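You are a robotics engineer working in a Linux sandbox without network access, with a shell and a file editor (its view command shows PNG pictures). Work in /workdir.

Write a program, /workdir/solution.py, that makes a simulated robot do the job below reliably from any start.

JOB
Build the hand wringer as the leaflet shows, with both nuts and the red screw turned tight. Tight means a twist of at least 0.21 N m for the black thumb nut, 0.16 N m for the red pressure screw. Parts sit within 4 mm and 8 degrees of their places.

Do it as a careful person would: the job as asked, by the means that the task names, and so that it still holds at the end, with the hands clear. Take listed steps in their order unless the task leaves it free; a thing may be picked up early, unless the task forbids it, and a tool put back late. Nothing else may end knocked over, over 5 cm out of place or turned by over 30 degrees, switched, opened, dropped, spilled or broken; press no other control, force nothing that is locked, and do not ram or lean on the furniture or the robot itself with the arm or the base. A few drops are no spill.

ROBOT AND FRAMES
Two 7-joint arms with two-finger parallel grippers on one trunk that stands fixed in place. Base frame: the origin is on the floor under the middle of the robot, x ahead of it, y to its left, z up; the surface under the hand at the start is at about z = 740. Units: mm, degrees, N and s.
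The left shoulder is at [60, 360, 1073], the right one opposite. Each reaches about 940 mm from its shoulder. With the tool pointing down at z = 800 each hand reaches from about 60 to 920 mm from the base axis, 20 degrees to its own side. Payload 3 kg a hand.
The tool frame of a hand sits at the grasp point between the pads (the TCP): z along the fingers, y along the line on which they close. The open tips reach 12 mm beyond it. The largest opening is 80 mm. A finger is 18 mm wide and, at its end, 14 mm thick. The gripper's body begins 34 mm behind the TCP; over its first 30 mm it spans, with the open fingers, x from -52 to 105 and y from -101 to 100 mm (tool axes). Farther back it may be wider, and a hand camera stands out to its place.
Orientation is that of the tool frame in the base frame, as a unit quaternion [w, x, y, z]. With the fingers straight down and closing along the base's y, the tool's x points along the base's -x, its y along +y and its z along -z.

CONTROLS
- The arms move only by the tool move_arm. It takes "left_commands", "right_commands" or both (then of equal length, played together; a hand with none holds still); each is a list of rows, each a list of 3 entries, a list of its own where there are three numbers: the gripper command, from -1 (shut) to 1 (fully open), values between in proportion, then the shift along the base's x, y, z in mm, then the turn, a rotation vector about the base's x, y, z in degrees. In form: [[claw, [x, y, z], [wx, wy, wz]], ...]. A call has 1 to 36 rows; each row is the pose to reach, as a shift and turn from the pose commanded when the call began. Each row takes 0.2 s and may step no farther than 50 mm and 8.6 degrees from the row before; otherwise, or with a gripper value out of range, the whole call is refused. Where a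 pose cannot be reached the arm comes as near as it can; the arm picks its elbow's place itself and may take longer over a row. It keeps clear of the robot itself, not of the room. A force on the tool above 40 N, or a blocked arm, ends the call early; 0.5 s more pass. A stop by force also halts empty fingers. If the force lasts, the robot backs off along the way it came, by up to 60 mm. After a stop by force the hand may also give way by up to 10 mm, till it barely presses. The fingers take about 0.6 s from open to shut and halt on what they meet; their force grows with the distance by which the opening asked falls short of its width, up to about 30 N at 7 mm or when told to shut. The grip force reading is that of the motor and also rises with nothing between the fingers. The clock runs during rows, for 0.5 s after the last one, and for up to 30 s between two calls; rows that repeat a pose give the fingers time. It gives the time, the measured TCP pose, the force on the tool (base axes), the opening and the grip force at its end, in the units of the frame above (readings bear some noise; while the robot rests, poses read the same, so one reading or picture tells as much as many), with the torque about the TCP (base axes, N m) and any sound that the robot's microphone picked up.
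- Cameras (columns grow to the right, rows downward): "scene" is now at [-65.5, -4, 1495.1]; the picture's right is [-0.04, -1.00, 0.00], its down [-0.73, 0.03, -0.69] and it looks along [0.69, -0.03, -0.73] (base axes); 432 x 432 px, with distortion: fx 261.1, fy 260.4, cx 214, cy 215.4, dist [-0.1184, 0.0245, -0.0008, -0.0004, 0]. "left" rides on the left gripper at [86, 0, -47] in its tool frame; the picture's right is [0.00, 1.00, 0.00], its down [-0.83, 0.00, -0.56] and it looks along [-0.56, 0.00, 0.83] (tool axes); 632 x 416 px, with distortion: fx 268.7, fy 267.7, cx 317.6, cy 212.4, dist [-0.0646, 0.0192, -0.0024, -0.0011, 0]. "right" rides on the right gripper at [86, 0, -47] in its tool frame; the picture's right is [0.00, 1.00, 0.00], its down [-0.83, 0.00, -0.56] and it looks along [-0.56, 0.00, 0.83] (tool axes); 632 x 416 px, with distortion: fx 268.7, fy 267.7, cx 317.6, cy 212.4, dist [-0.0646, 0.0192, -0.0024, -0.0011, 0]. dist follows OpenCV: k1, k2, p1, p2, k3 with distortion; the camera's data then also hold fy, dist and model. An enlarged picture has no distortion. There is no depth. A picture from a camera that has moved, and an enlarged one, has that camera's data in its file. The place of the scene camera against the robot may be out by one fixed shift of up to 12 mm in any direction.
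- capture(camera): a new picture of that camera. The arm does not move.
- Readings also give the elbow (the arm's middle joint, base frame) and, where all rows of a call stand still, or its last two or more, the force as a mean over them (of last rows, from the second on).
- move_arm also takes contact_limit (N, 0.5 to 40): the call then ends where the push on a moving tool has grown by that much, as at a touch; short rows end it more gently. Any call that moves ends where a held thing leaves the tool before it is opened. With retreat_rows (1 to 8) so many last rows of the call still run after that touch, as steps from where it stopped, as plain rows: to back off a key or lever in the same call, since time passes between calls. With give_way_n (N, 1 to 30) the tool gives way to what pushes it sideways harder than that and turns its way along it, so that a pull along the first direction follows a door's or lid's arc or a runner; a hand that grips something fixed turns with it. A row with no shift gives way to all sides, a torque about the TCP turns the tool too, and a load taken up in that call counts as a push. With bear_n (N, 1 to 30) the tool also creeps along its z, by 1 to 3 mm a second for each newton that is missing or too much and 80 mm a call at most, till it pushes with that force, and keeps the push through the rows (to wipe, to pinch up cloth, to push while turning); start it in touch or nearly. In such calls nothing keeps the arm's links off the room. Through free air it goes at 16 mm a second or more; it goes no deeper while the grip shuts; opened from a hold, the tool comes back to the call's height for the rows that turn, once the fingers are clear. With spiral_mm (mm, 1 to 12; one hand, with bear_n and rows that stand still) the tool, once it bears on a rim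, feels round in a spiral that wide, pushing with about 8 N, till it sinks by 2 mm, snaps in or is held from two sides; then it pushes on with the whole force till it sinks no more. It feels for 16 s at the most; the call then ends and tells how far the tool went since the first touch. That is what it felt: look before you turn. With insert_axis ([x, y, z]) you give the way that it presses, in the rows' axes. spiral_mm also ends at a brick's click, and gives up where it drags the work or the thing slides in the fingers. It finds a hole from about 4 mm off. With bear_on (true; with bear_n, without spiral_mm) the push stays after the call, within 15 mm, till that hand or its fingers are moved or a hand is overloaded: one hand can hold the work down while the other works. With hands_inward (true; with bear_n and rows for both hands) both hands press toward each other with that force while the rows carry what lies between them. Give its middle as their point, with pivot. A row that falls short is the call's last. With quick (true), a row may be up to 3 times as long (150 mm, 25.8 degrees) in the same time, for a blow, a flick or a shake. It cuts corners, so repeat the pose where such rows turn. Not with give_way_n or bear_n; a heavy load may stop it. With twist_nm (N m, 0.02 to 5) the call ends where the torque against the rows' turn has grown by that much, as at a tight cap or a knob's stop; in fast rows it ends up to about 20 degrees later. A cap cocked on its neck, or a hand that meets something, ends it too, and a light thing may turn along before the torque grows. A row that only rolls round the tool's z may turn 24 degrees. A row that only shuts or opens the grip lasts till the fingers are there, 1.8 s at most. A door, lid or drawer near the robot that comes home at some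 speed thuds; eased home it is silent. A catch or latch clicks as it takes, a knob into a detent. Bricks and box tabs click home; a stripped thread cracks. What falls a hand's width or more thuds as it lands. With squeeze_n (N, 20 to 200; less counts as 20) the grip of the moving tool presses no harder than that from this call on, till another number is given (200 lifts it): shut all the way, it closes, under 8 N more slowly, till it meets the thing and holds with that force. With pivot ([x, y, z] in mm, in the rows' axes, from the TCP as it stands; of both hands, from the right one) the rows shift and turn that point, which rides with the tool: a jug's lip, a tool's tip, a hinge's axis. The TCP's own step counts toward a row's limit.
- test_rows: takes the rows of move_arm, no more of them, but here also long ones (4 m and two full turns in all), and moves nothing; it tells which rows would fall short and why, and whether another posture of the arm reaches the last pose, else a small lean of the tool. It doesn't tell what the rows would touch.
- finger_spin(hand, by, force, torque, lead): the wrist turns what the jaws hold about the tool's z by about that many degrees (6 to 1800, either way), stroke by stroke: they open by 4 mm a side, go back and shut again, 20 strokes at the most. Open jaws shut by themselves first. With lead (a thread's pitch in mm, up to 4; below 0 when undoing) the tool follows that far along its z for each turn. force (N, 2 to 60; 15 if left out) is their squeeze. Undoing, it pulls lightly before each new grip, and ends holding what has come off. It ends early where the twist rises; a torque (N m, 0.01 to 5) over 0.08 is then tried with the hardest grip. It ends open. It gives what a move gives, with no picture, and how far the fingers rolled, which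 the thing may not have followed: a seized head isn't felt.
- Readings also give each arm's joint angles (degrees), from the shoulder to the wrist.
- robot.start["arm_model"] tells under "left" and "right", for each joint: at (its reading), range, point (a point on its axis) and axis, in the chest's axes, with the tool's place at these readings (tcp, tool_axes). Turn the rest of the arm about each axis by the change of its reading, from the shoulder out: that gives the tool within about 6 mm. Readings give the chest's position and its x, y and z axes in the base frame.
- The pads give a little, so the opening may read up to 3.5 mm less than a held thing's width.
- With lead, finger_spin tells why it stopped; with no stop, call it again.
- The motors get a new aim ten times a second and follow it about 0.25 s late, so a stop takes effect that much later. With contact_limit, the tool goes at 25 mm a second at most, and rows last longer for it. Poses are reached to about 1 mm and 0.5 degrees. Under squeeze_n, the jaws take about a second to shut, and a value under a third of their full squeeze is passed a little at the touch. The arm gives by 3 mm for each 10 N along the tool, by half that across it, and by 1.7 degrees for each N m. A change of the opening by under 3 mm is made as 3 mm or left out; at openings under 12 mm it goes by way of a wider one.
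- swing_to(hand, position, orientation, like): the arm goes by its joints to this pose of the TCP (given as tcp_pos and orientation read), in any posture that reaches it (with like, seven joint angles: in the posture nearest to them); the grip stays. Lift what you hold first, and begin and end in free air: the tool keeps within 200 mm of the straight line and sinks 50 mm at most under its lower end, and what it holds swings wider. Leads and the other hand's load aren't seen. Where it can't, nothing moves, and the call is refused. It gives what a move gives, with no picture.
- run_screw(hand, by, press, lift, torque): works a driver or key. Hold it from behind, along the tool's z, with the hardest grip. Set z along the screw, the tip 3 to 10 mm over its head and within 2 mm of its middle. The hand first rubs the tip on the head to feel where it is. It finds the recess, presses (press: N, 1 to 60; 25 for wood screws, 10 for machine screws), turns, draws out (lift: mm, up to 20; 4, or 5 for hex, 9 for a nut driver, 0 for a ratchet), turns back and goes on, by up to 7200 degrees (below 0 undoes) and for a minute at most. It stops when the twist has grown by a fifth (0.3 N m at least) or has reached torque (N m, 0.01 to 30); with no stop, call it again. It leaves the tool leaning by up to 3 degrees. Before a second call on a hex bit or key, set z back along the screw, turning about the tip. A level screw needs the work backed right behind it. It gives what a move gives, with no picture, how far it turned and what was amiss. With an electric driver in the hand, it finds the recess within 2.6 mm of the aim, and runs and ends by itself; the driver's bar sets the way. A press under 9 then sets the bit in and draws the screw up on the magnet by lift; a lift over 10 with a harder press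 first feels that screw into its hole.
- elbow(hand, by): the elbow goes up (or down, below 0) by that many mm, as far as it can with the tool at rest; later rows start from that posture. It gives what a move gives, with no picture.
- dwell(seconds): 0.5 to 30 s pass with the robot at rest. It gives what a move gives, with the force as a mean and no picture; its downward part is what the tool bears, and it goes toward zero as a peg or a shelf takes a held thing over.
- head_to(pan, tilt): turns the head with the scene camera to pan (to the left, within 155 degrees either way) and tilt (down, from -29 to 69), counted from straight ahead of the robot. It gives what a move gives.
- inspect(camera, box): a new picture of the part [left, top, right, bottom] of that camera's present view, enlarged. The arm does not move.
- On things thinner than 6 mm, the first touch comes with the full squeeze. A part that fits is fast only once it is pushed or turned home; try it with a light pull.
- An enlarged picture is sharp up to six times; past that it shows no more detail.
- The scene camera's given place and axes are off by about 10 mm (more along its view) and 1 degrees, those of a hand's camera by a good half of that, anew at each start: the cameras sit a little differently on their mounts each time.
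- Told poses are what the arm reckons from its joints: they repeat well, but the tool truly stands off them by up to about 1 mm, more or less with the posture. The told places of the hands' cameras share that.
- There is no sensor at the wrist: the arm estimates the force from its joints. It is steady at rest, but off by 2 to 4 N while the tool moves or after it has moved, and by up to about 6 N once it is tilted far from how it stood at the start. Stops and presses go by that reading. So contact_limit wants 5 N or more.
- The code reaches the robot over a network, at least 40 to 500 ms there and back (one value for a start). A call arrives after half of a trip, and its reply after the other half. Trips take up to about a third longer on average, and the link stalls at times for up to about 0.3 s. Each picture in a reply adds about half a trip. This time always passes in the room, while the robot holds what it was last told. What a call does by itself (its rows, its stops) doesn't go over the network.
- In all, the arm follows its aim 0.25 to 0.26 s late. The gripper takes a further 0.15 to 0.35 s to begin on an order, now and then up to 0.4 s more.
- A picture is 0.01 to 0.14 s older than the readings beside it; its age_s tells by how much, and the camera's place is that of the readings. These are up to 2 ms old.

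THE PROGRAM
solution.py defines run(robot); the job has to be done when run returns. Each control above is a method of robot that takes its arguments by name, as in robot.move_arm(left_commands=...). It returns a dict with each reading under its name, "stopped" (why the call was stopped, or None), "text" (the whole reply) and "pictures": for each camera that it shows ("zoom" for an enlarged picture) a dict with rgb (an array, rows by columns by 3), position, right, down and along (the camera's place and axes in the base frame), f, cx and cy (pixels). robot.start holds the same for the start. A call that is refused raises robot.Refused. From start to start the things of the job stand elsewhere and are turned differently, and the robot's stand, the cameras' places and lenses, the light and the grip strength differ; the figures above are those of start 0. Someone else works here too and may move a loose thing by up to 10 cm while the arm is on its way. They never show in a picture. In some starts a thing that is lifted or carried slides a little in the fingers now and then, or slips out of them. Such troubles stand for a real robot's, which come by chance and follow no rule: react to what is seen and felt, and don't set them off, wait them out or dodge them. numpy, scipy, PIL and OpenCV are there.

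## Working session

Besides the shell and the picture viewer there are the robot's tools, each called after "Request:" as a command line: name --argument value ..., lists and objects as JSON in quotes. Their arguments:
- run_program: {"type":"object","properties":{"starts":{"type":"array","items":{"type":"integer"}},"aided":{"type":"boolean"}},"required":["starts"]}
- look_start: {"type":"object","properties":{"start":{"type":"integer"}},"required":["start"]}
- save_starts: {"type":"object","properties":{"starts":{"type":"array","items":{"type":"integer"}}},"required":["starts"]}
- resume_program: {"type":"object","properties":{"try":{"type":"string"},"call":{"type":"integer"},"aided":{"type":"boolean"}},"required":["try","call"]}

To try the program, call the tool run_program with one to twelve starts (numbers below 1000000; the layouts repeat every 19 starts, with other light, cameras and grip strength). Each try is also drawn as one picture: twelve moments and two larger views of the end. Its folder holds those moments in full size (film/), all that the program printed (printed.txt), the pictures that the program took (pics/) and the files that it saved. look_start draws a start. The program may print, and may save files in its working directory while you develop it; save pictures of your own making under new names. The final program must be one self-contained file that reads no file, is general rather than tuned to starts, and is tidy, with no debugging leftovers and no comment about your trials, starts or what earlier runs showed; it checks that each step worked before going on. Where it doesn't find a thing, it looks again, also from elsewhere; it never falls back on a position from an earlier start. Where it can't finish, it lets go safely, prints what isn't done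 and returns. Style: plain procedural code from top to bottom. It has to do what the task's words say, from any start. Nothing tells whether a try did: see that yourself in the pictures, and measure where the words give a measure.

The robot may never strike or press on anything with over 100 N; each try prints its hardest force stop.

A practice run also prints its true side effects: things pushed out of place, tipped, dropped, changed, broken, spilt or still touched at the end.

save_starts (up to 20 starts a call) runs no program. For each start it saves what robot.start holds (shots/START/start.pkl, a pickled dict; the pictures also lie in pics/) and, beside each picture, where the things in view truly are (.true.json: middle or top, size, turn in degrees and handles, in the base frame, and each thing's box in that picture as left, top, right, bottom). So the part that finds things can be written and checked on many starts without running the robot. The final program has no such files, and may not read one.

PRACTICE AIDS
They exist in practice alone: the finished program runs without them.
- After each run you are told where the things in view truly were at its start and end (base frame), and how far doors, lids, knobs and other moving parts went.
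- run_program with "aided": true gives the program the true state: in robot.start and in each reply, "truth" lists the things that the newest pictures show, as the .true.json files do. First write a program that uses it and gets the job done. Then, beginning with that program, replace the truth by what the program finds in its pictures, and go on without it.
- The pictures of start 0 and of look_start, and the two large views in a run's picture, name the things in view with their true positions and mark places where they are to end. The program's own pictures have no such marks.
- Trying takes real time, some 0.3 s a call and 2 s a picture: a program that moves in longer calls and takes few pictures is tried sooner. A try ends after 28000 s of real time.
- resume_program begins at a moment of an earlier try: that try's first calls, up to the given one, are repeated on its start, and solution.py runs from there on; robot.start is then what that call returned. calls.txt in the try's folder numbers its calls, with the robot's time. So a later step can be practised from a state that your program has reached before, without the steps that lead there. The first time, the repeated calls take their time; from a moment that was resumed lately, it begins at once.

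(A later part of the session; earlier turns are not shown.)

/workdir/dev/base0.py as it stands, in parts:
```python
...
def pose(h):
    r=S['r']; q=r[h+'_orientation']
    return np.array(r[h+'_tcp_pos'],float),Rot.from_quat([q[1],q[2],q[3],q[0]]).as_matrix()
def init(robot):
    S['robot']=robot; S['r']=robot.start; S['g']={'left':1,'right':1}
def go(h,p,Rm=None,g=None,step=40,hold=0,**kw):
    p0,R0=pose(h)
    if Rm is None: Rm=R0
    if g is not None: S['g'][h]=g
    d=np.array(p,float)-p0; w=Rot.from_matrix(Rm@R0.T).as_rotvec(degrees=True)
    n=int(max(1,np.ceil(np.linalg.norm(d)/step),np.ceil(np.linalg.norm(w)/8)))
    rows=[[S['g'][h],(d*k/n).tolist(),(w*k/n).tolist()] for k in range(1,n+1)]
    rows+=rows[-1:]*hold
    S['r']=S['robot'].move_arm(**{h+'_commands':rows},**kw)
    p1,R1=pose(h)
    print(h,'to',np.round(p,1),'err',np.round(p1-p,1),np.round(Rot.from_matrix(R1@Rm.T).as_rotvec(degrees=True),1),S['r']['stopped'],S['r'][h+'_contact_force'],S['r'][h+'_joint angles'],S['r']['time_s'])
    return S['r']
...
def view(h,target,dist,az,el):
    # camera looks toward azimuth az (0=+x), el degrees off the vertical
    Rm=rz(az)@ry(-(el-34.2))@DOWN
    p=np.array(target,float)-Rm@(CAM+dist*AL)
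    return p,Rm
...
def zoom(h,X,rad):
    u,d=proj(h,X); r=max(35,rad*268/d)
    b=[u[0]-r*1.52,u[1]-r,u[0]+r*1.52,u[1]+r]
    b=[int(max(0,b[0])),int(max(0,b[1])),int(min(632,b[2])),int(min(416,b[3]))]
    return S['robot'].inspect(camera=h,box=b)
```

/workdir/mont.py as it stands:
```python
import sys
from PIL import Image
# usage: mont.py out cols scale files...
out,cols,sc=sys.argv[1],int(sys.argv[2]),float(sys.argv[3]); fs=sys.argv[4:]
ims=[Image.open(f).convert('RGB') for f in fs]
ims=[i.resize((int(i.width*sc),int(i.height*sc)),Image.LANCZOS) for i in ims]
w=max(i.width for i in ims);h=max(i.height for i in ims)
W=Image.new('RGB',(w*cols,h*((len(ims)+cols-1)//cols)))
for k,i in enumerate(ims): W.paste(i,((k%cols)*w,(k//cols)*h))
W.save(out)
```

View /workdir/pics/m.png

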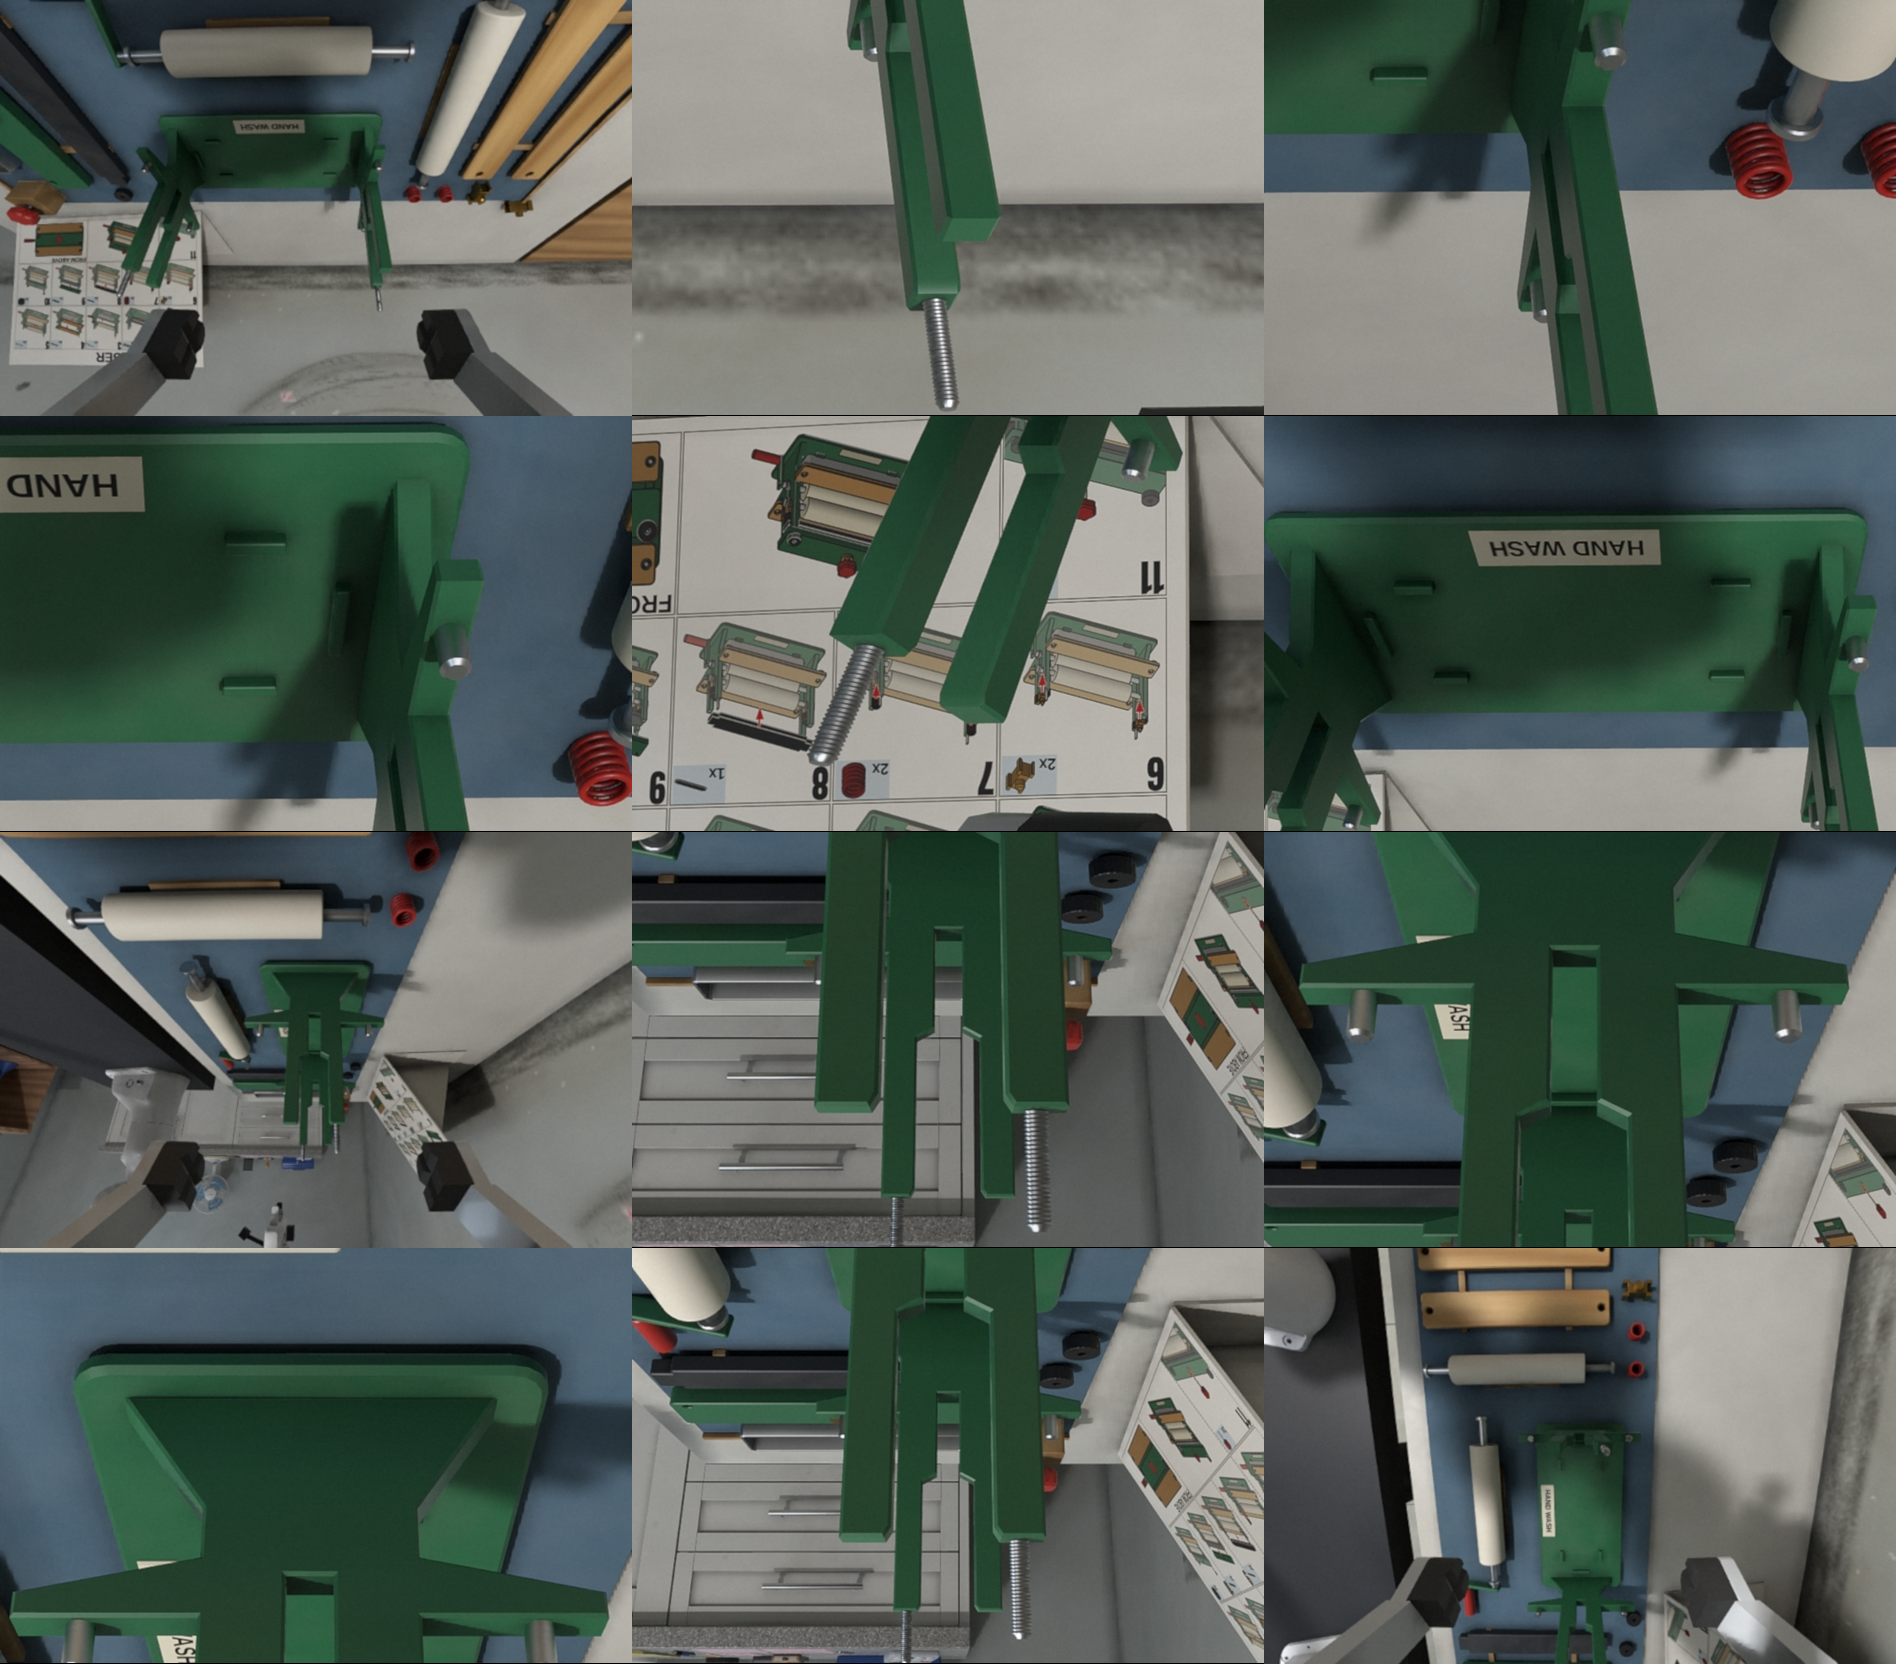

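View /workdir/pics/m2.png

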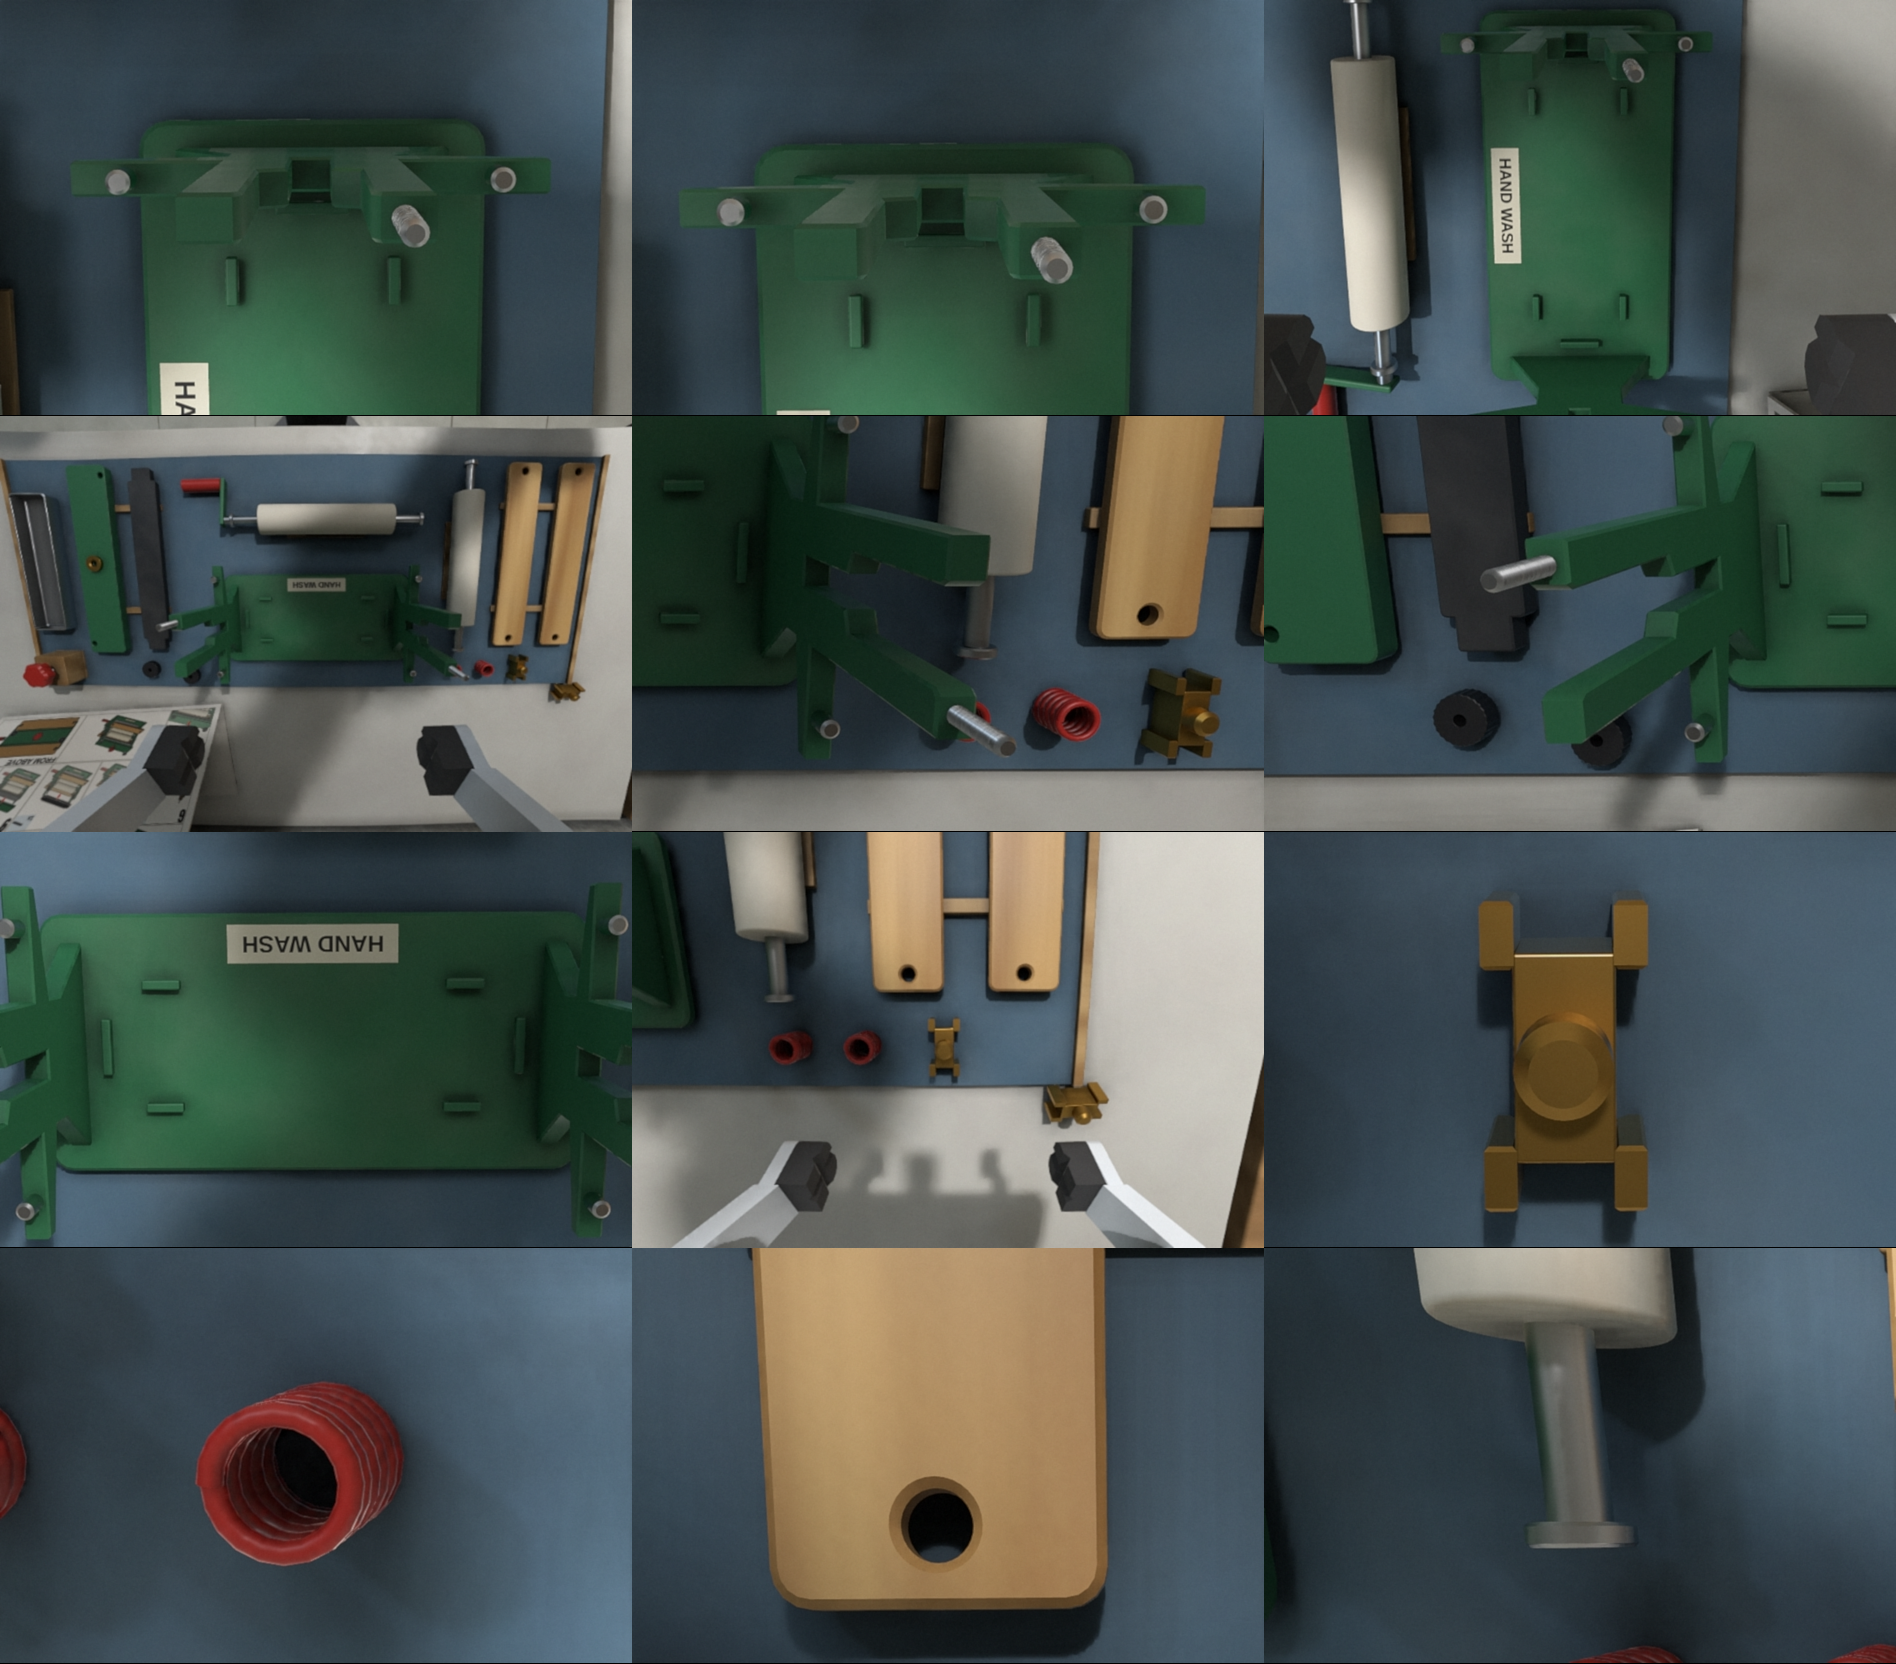

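View /workdir/pics/m3.png

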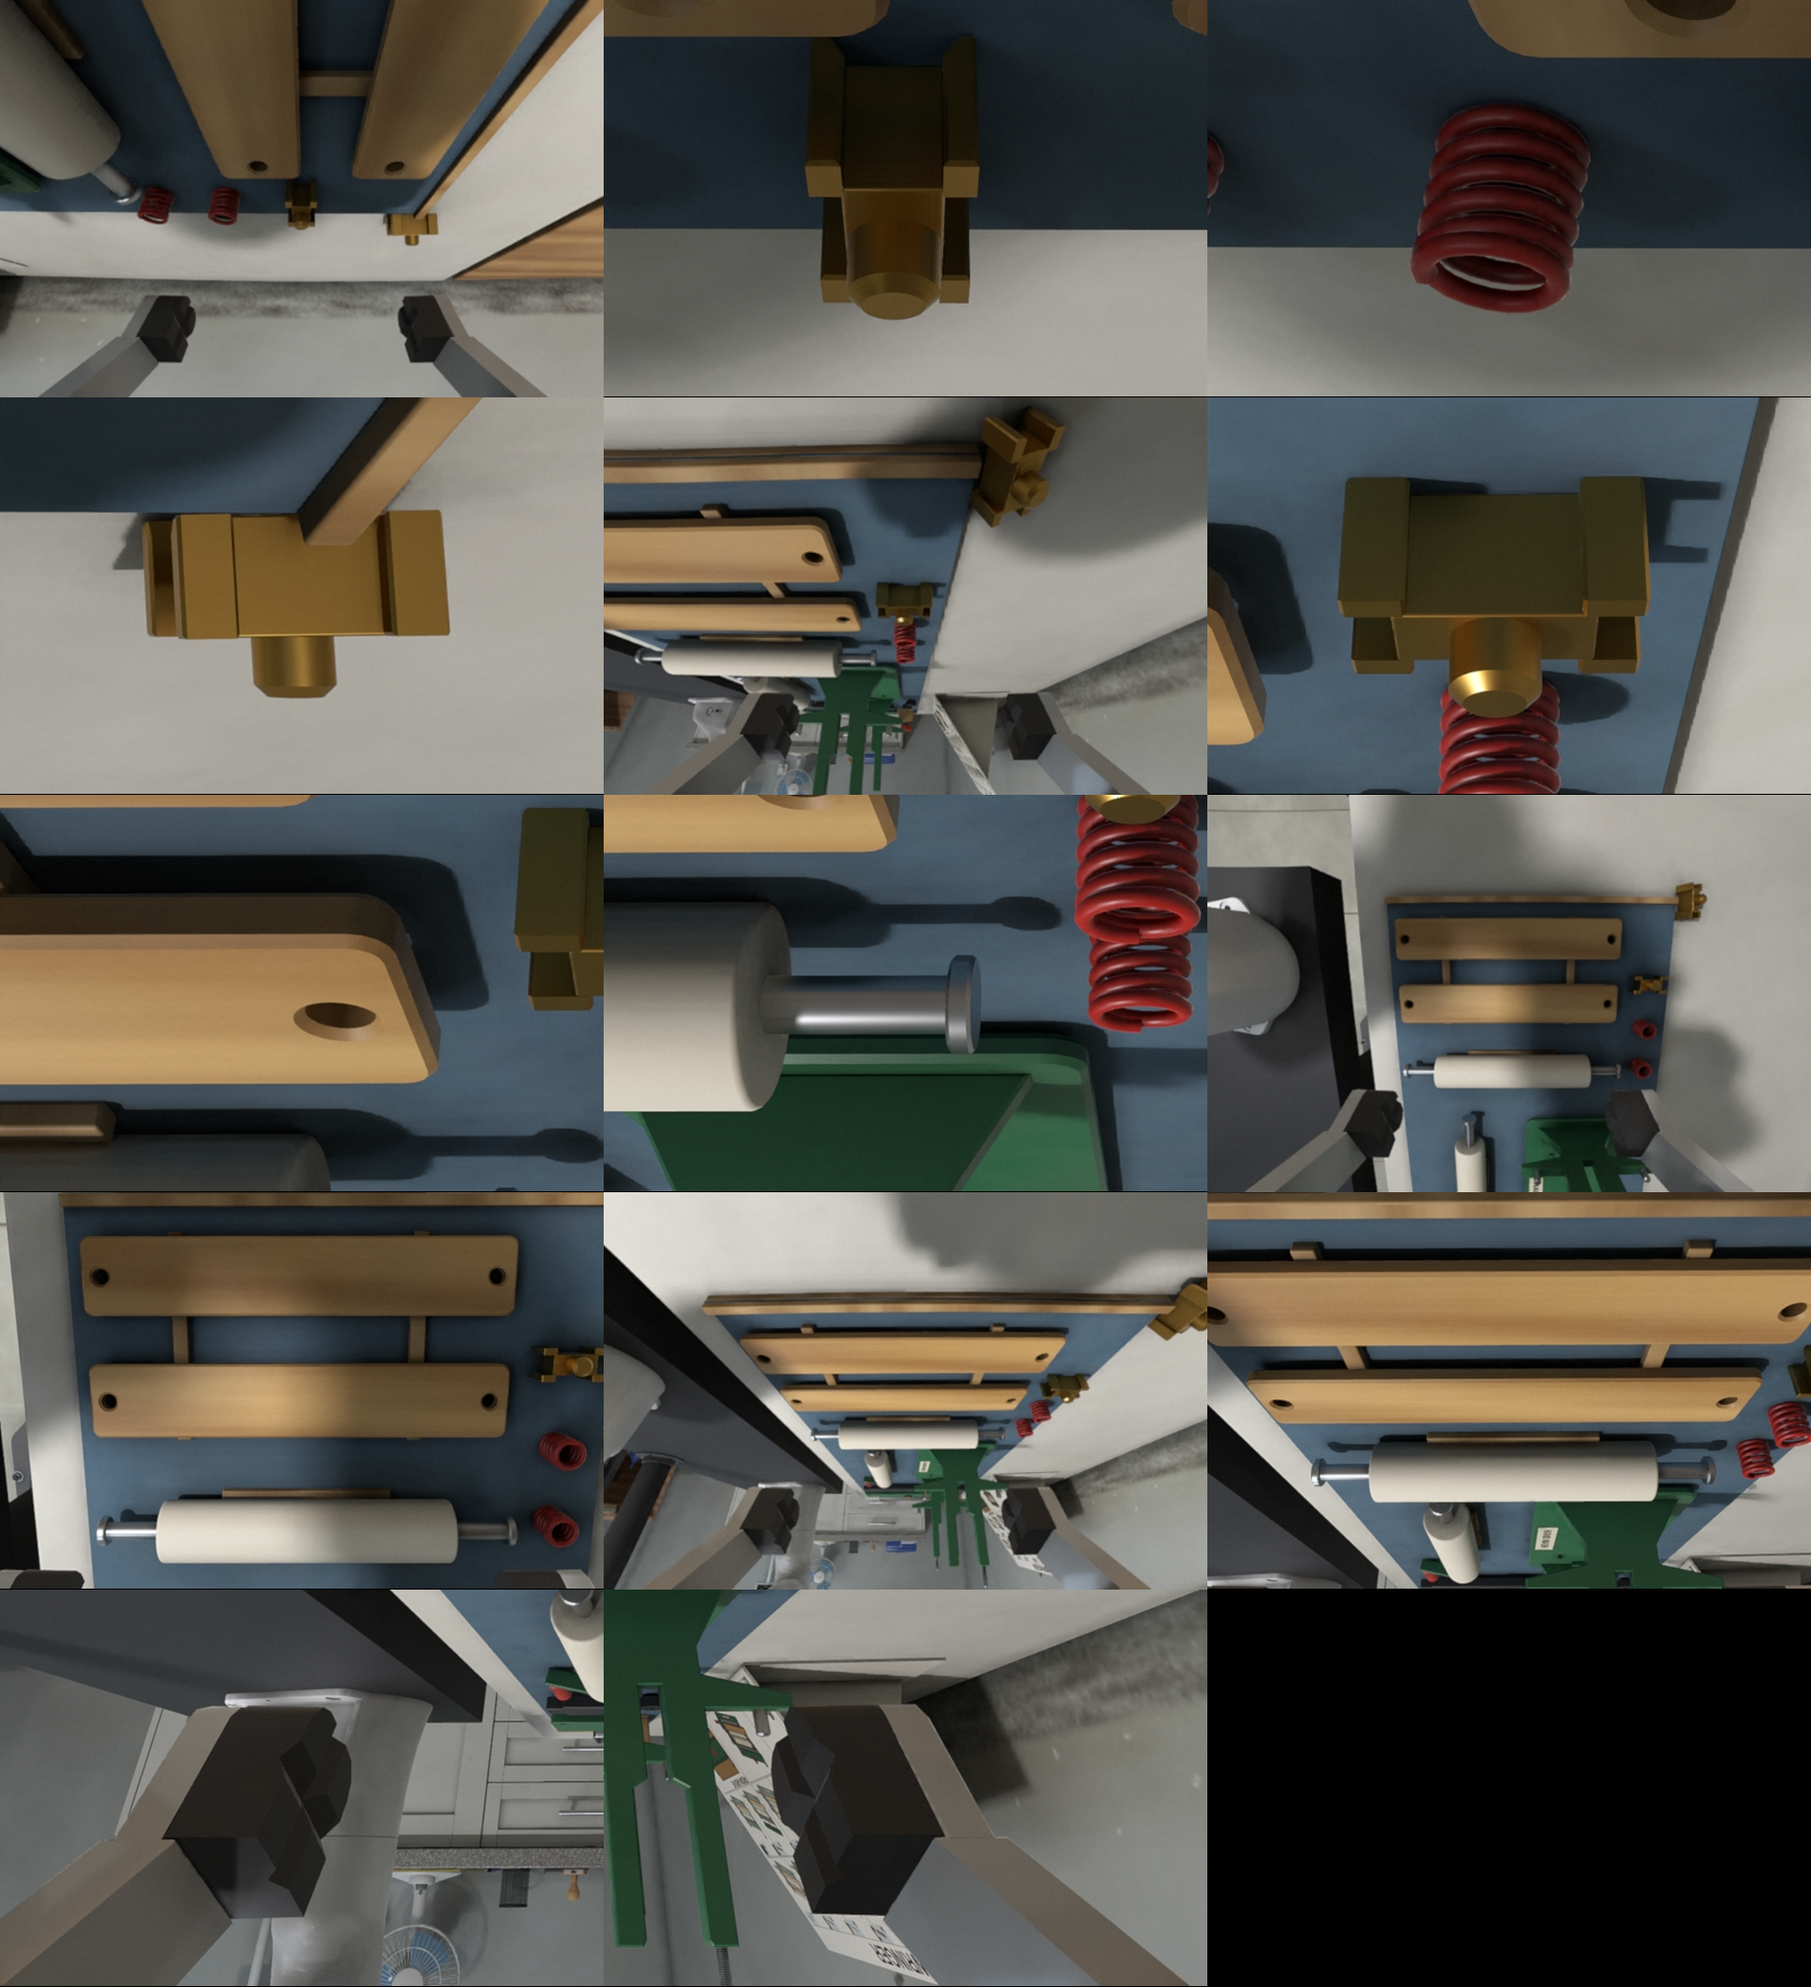

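```bash
cd /workdir; sed -i "s/^    print(h,'to'/    if S.get('v') or S['r']['stopped'] or np.linalg.norm(p1-p)>3: print(h,'to'/" dev/base0.py; cat > dev/e3.py <<'E'
def run(robot):
    init(robot)
    go('left',[400,520,1100])
    h='right'
    go(h,[500,-300,1100])
    def shots(t,d,az,el,zs,cap=True):
        p,Rm=view(h,t,d,az,el)
        p0,_=pose(h)
        go(h,[p0[0],p0[1],max(p0[2],1060)]); go(h,[p[0],p[1],max(p[2],1060)],Rm); go(h,p,Rm,hold=2)
        if cap: robot.capture(camera=h)
        for X,r in zs: zoom(h,X,r)
    shots([425,-350,765],330,90,5,[([425,-350,765],125),([425,-342,770],35),([550,-342,770],35),([550,-260,770],35),([510,-435,770],40)])
    shots([425,-350,765],300,90,55,[([425,-350,765],110),([425,-342,770],35),([550,-300,770],45),([510,-435,770],40)])
    shots([580,-400,765],220,0,35,[([582,-486,775],45),([595,-430,785],40),([600,-340,756],25)])
    shots([344,-100,765],250,0,5,[([344,-160,770],55),([344,100,770],55)])
    shots([515,0,860],330,0,10,[([515,127,930],60),([515,-127,930],60),([515,0,760],110)])
    shots([515,-100,860],330,90,10,[([515,-127,930],50),([515,0,760],150)])
    shots([515,-127,860],300,90,65,[([515,-127,930],50),([515,-127,850],60),([515,-127,780],60)])
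E
cat dev/base0.py dev/e3.py > solution.py
```

```text
(no output)
```

Request:
run_program --starts '[5]' --aided true

```text
start 5: the program ran to its end; ended at 49 s after 52 calls; force stops 0; side effects: none; picture: runs/005_start5/film.png
truly, at the start (base frame, mm): drip gutter middle [425.0, -435.0, 761.0], turned 0.0 degrees; crank roller middle [344.0, -22.0, 765.0], turned -90.0 degrees; plain roller middle [425.0, 226.0, 770.0], turned 0.0 degrees; bearing block middle [600.0, 400.0, 764.0], turned -90.0 degrees; red spring middle [600.0, 280.0, 761.0], turned -90.0 degrees; apron board middle [420.0, 315.0, 759.0], turned 0.0 degrees; bearing block middle [600.0, 340.0, 764.0], turned -90.0 degrees; red spring middle [600.0, 225.0, 761.0], turned -90.0 degrees; apron board middle [420.0, 397.0, 759.0], turned 0.0 degrees; black pressure beam middle [425.0, -260.0, 761.0], turned 0.0 degrees; green top bar middle [425.0, -342.0, 766.0], turned 0.0 degrees; black thumb nut middle [598.0, -246.0, 756.0], turned 92.0 degrees; black thumb nut middle [600.0, -340.0, 756.0], turned -90.0 degrees; red pressure screw middle [582.0, -486.0, 775.0], turned -175.0 degrees; screw holder middle [595.0, -430.0, 769.0], turned -90.0 degrees; wringer leaflet middle [808.0, -367.0, 873.0], turned -94.0 degrees
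truly, at the end (base frame, mm): drip gutter middle [425.0, -435.0, 761.0], turned 0.0 degrees; crank roller middle [344.0, -22.0, 765.0], turned -90.0 degrees; plain roller middle [425.0, 226.0, 770.0], turned 0.0 degrees; bearing block middle [600.0, 400.0, 764.0], turned -90.0 degrees; red spring middle [600.0, 280.0, 761.0], turned -90.0 degrees; apron board middle [420.0, 315.0, 759.0], turned 0.0 degrees; bearing block middle [600.0, 340.0, 764.0], turned -90.0 degrees; red spring middle [600.0, 225.0, 761.0], turned -90.0 degrees; apron board middle [420.0, 397.0, 759.0], turned 0.0 degrees; black pressure beam middle [425.0, -260.0, 761.0], turned 0.0 degrees; green top bar middle [425.0, -342.0, 766.0], turned 0.0 degrees; black thumb nut middle [598.0, -246.0, 756.0], turned 92.0 degrees; black thumb nut middle [600.0, -340.0, 756.0], turned -90.0 degrees; red pressure screw middle [582.0, -486.0, 775.0], turned -175.0 degrees; screw holder middle [595.0, -430.0, 769.0], turned -90.0 degrees; wringer leaflet middle [808.0, -367.0, 873.0], turned -94.0 degrees
```

```bash
cd /workdir; python3 mont.py pics/m.png 3 1 $(ls runs/005_start5/pics/*zoom.png | head -14); ls runs/005_start5/pics/*.png | xargs -n1 basename | tr '\n' ' '; cat runs/005_start5/pics/008_zoom.json; ls runs/005_start5/pics | head -20
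```

```text
000_left.png 000_right.png 000_scene.png 007_right.png 008_zoom.png 009_zoom.png 010_zoom.png 011_zoom.png 012_zoom.png 017_right.png 018_zoom.png 019_zoom.png 020_zoom.png 021_zoom.png 026_right.png 027_zoom.png 028_zoom.png 029_zoom.png 034_right.png 035_zoom.png 036_zoom.png 041_right.png 042_zoom.png 043_zoom.png 044_zoom.png 049_right.png 050_zoom.png 051_zoom.png 056_right.png 057_zoom.png 058_zoom.png 059_zoom.png {"position": [425.0, -379.2, 1090.6], "right": [-1.0, 0.0084, 0.0018], "down": [0.0085, 0.9958, 0.0915], "along": [-0.0009, 0.0915, -0.9958], "f": 531.2, "cx": 317.5, "cy": 208.2, "age_s": 0.083}000_left.json
000_left.png
000_right.json
000_right.png
000_scene.json
000_scene.png
007_right.json
007_right.png
008_zoom.json
008_zoom.png
009_zoom.json
009_zoom.png
010_zoom.json
010_zoom.png
011_zoom.json
011_zoom.png
012_zoom.json
012_zoom.png
017_right.json
017_right.png
```

View /workdir/pics/m.png

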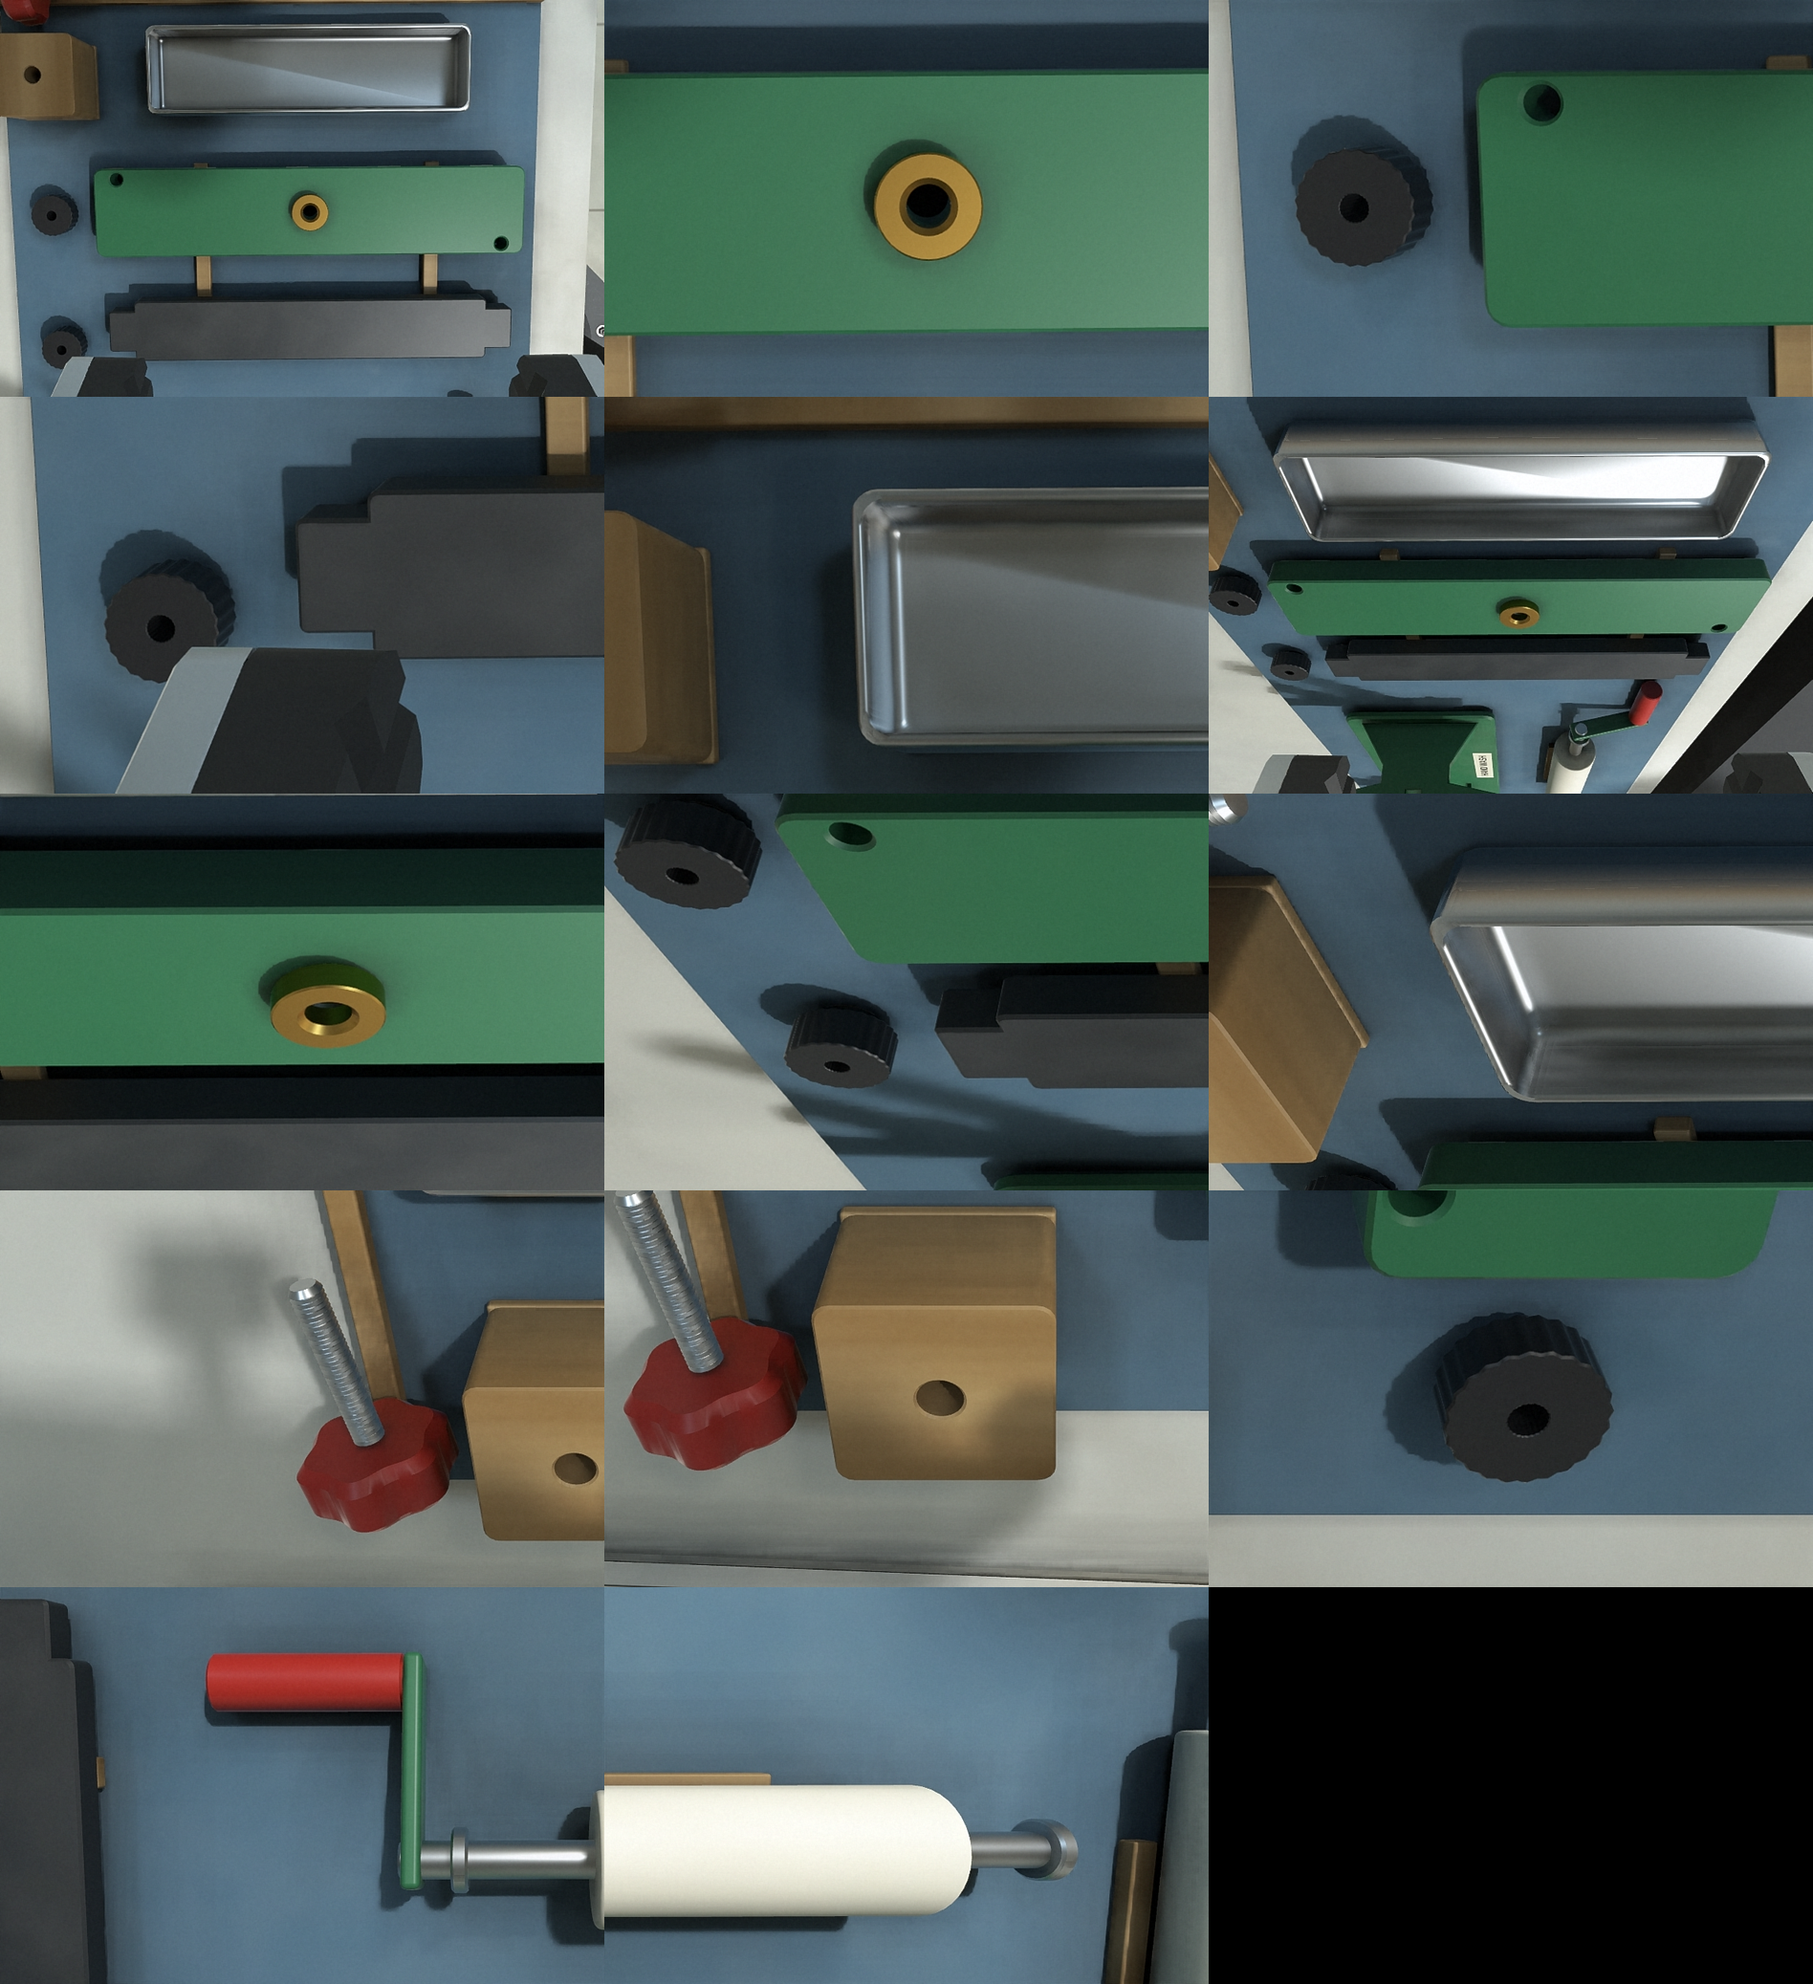

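```bash
cd /workdir; cat > dev/ba.py <<'E'
import cv2,json,glob,sys,numpy as np,pickle
from scipy.optimize import least_squares
from scipy.spatial.transform import Rotation as Rot
def load(f):
    c=json.load(open(f[:-4]+'.json')); c['rgb']=cv2.imread(f)[:,:,::-1].copy()
    c['R']=np.array([c['right'],c['down'],c['along']]).T; c['p']=np.array(c['position']); c['name']=f; return c
def norm(c,uv):
    K=np.array([[c['f'],0,c['cx']],[0,c.get('fy',c['f']),c['cy']],[0,0,1]])
    return cv2.undistortPoints(np.array(uv,float).reshape(-1,1,2),K,np.array(c.get('dist',[0]*5),float)).reshape(-1,2)
def cam(c,x): return c['p']+c['R']@x[:3], c['R']@Rot.from_rotvec(x[3:6],degrees=True).as_matrix()
def project(c,x,X):
    p,R=cam(c,x); v=(X-p)@R; a=v[...,0]/v[...,2]; b=v[...,1]/v[...,2]
    k=c.get('dist',[0]*5); r2=a*a+b*b; f=1+k[0]*r2+k[1]*r2*r2
    a2=a*f+2*k[2]*a*b+k[3]*(r2+2*a*a); b2=b*f+k[2]*(r2+2*b*b)+2*k[3]*a*b
    return np.stack([c['cx']+c['f']*a2,c['cy']+c.get('fy',c['f'])*b2],-1)
def rect(c,x,o,u,v,ur,vr,s,grid=5):
    U,V=np.meshgrid(np.arange(ur[0],ur[1],1/s),np.arange(vr[1],vr[0],-1/s))
    X=np.array(o,float)+U[...,None]*np.array(u)+V[...,None]*np.array(v)
    m=project(c,x,X).astype(np.float32); im=cv2.remap(c['rgb'],m[...,0],m[...,1],cv2.INTER_CUBIC)
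    im=(255*(im/255.)**0.65).astype(np.uint8)
    for a in range(int(np.ceil(ur[0]/grid))*grid,int(ur[1]),grid):
        for b in range(int(np.ceil(vr[0]/grid))*grid,int(vr[1]),grid):
            cv2.circle(im,(int((a-ur[0])*s),int((vr[1]-b)*s)),1 if a%(2*grid)==0 and b%(2*grid)==0 else 0,(255,255,0),-1)
        if a%(2*grid)==0: cv2.putText(im,str(a),(int((a-ur[0])*s)-10,12),0,0.4,(255,0,255),1)
    for b in range(int(np.ceil(vr[0]/grid))*grid,int(vr[1]),grid):
        if b%(2*grid)==0: cv2.putText(im,str(b),(0,int((vr[1]-b)*s)+4),0,0.4,(255,0,255),1)
    return im
if __name__=='__main__':
  for run in sys.argv[1:]:
    cs=[load(f) for f in sorted(glob.glob(run+'/pics/*.png')) if '000_' not in f]
    sift=cv2.SIFT_create(contrastThreshold=0.015,enable_precise_upscale=True)
    for c in cs:
        k,d=sift.detectAndCompute(cv2.cvtColor(c['rgb'],cv2.COLOR_RGB2GRAY),None); c['d']=d; c['n']=norm(c,[q.pt for q in k]) if k else None
    M=[]
    for i,a in enumerate(cs):
        for j,b in enumerate(cs[:i]):
            if a['d'] is None or b['d'] is None or len(b['d'])<2 or np.linalg.norm(a['p']-b['p'])<20: continue
            for m,n in cv2.BFMatcher().knnMatch(a['d'],b['d'],k=2):
                if m.distance<0.75*n.distance: M.append((i,j,*a['n'][m.queryIdx],1,*b['n'][m.trainIdx],1,1/np.hypot(1/a['f'],1/b['f'])))
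    M=np.array(M); I=M[:,0].astype(int);J=M[:,1].astype(int)
    def res(x):
        P=[cam(c,x) for c in cs]; p=np.array([q[0] for q in P]); R=np.array([q[1] for q in P])
        a=np.einsum('nij,nj->ni',R[I],M[:,2:5]); b=np.einsum('nij,nj->ni',R[J],M[:,5:8])
        n=np.cross(a,b); d=p[J]-p[I]; t=(np.cross(d,b)*n).sum(1)/(n*n).sum(1)
        res.t=t; res.X=p[I]+a*t[:,None]
        return (d*n).sum(1)/np.linalg.norm(n,axis=1)*M[:,8]/350
    x=np.zeros(6); r=res(x); ok=(abs(r)<25)&(res.t>120)&(res.t<700)&(res.X[:,2]>725)
    for fs in (5,2,1,.5): x=least_squares(lambda x:res(x)[ok],x,loss='cauchy',f_scale=fs).x
    r=res(x); print(run,x.round(2),ok.sum(),(abs(r[ok])<1).sum()); np.save(run+'/he.npy',x)
E
python3 dev/ba.py runs/004_start1 runs/005_start5
cat > dev/m1.py <<'E'
import sys; sys.path.insert(0,'dev')
from ba import *
from PIL import Image
def mont(ims,out,W=1900):
    x=y=h=0; pos=[]
    for i in ims:
        if x+i.shape[1]>W: x=0;y+=h+4;h=0
        pos.append((x,y)); x+=i.shape[1]+4; h=max(h,i.shape[0])
    M=Image.new('RGB',(W,y+h))
    for i,p in zip(ims,pos): M.paste(Image.fromarray(i),p)
    M.save(out)
A='runs/004_start1/';B='runs/005_start5/'; xa=np.load(A+'he.npy'); xb=np.load(B+'he.npy')
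def a(n,*k,**kw): return rect(load(glob.glob(A+f'pics/{n:03d}*.png')[0]),xa,*k,**kw)
def b(n,*k,**kw): return rect(load(glob.glob(B+f'pics/{n:03d}*.png')[0]),xb,*k,**kw)
X=[1,0,0];Y=[0,1,0];Z=[0,0,1]
if __name__=='__main__':
    mont([a(38,[515,0,759],Y,X,(-155,155),(-75,75),3,grid=10),b(44,[515,0,759],Y,X,(-155,155),(-75,75),3,grid=10),a(30,[515,0,759],Y,X,(-155,155),(-75,75),3,grid=10),b(51,[515,0,759],Y,X,(-155,155),(-75,75),3,grid=10)],'pics/m.png')
E
python3 dev/m1.py
```

```text
runs/004_start1 [ 2.61 -1.6   0.9   0.27 -0.15  0.1 ] 2018 658
runs/005_start5 [ -5.5   -0.86 -15.24  -0.03   0.14   0.17] 1119 563
```

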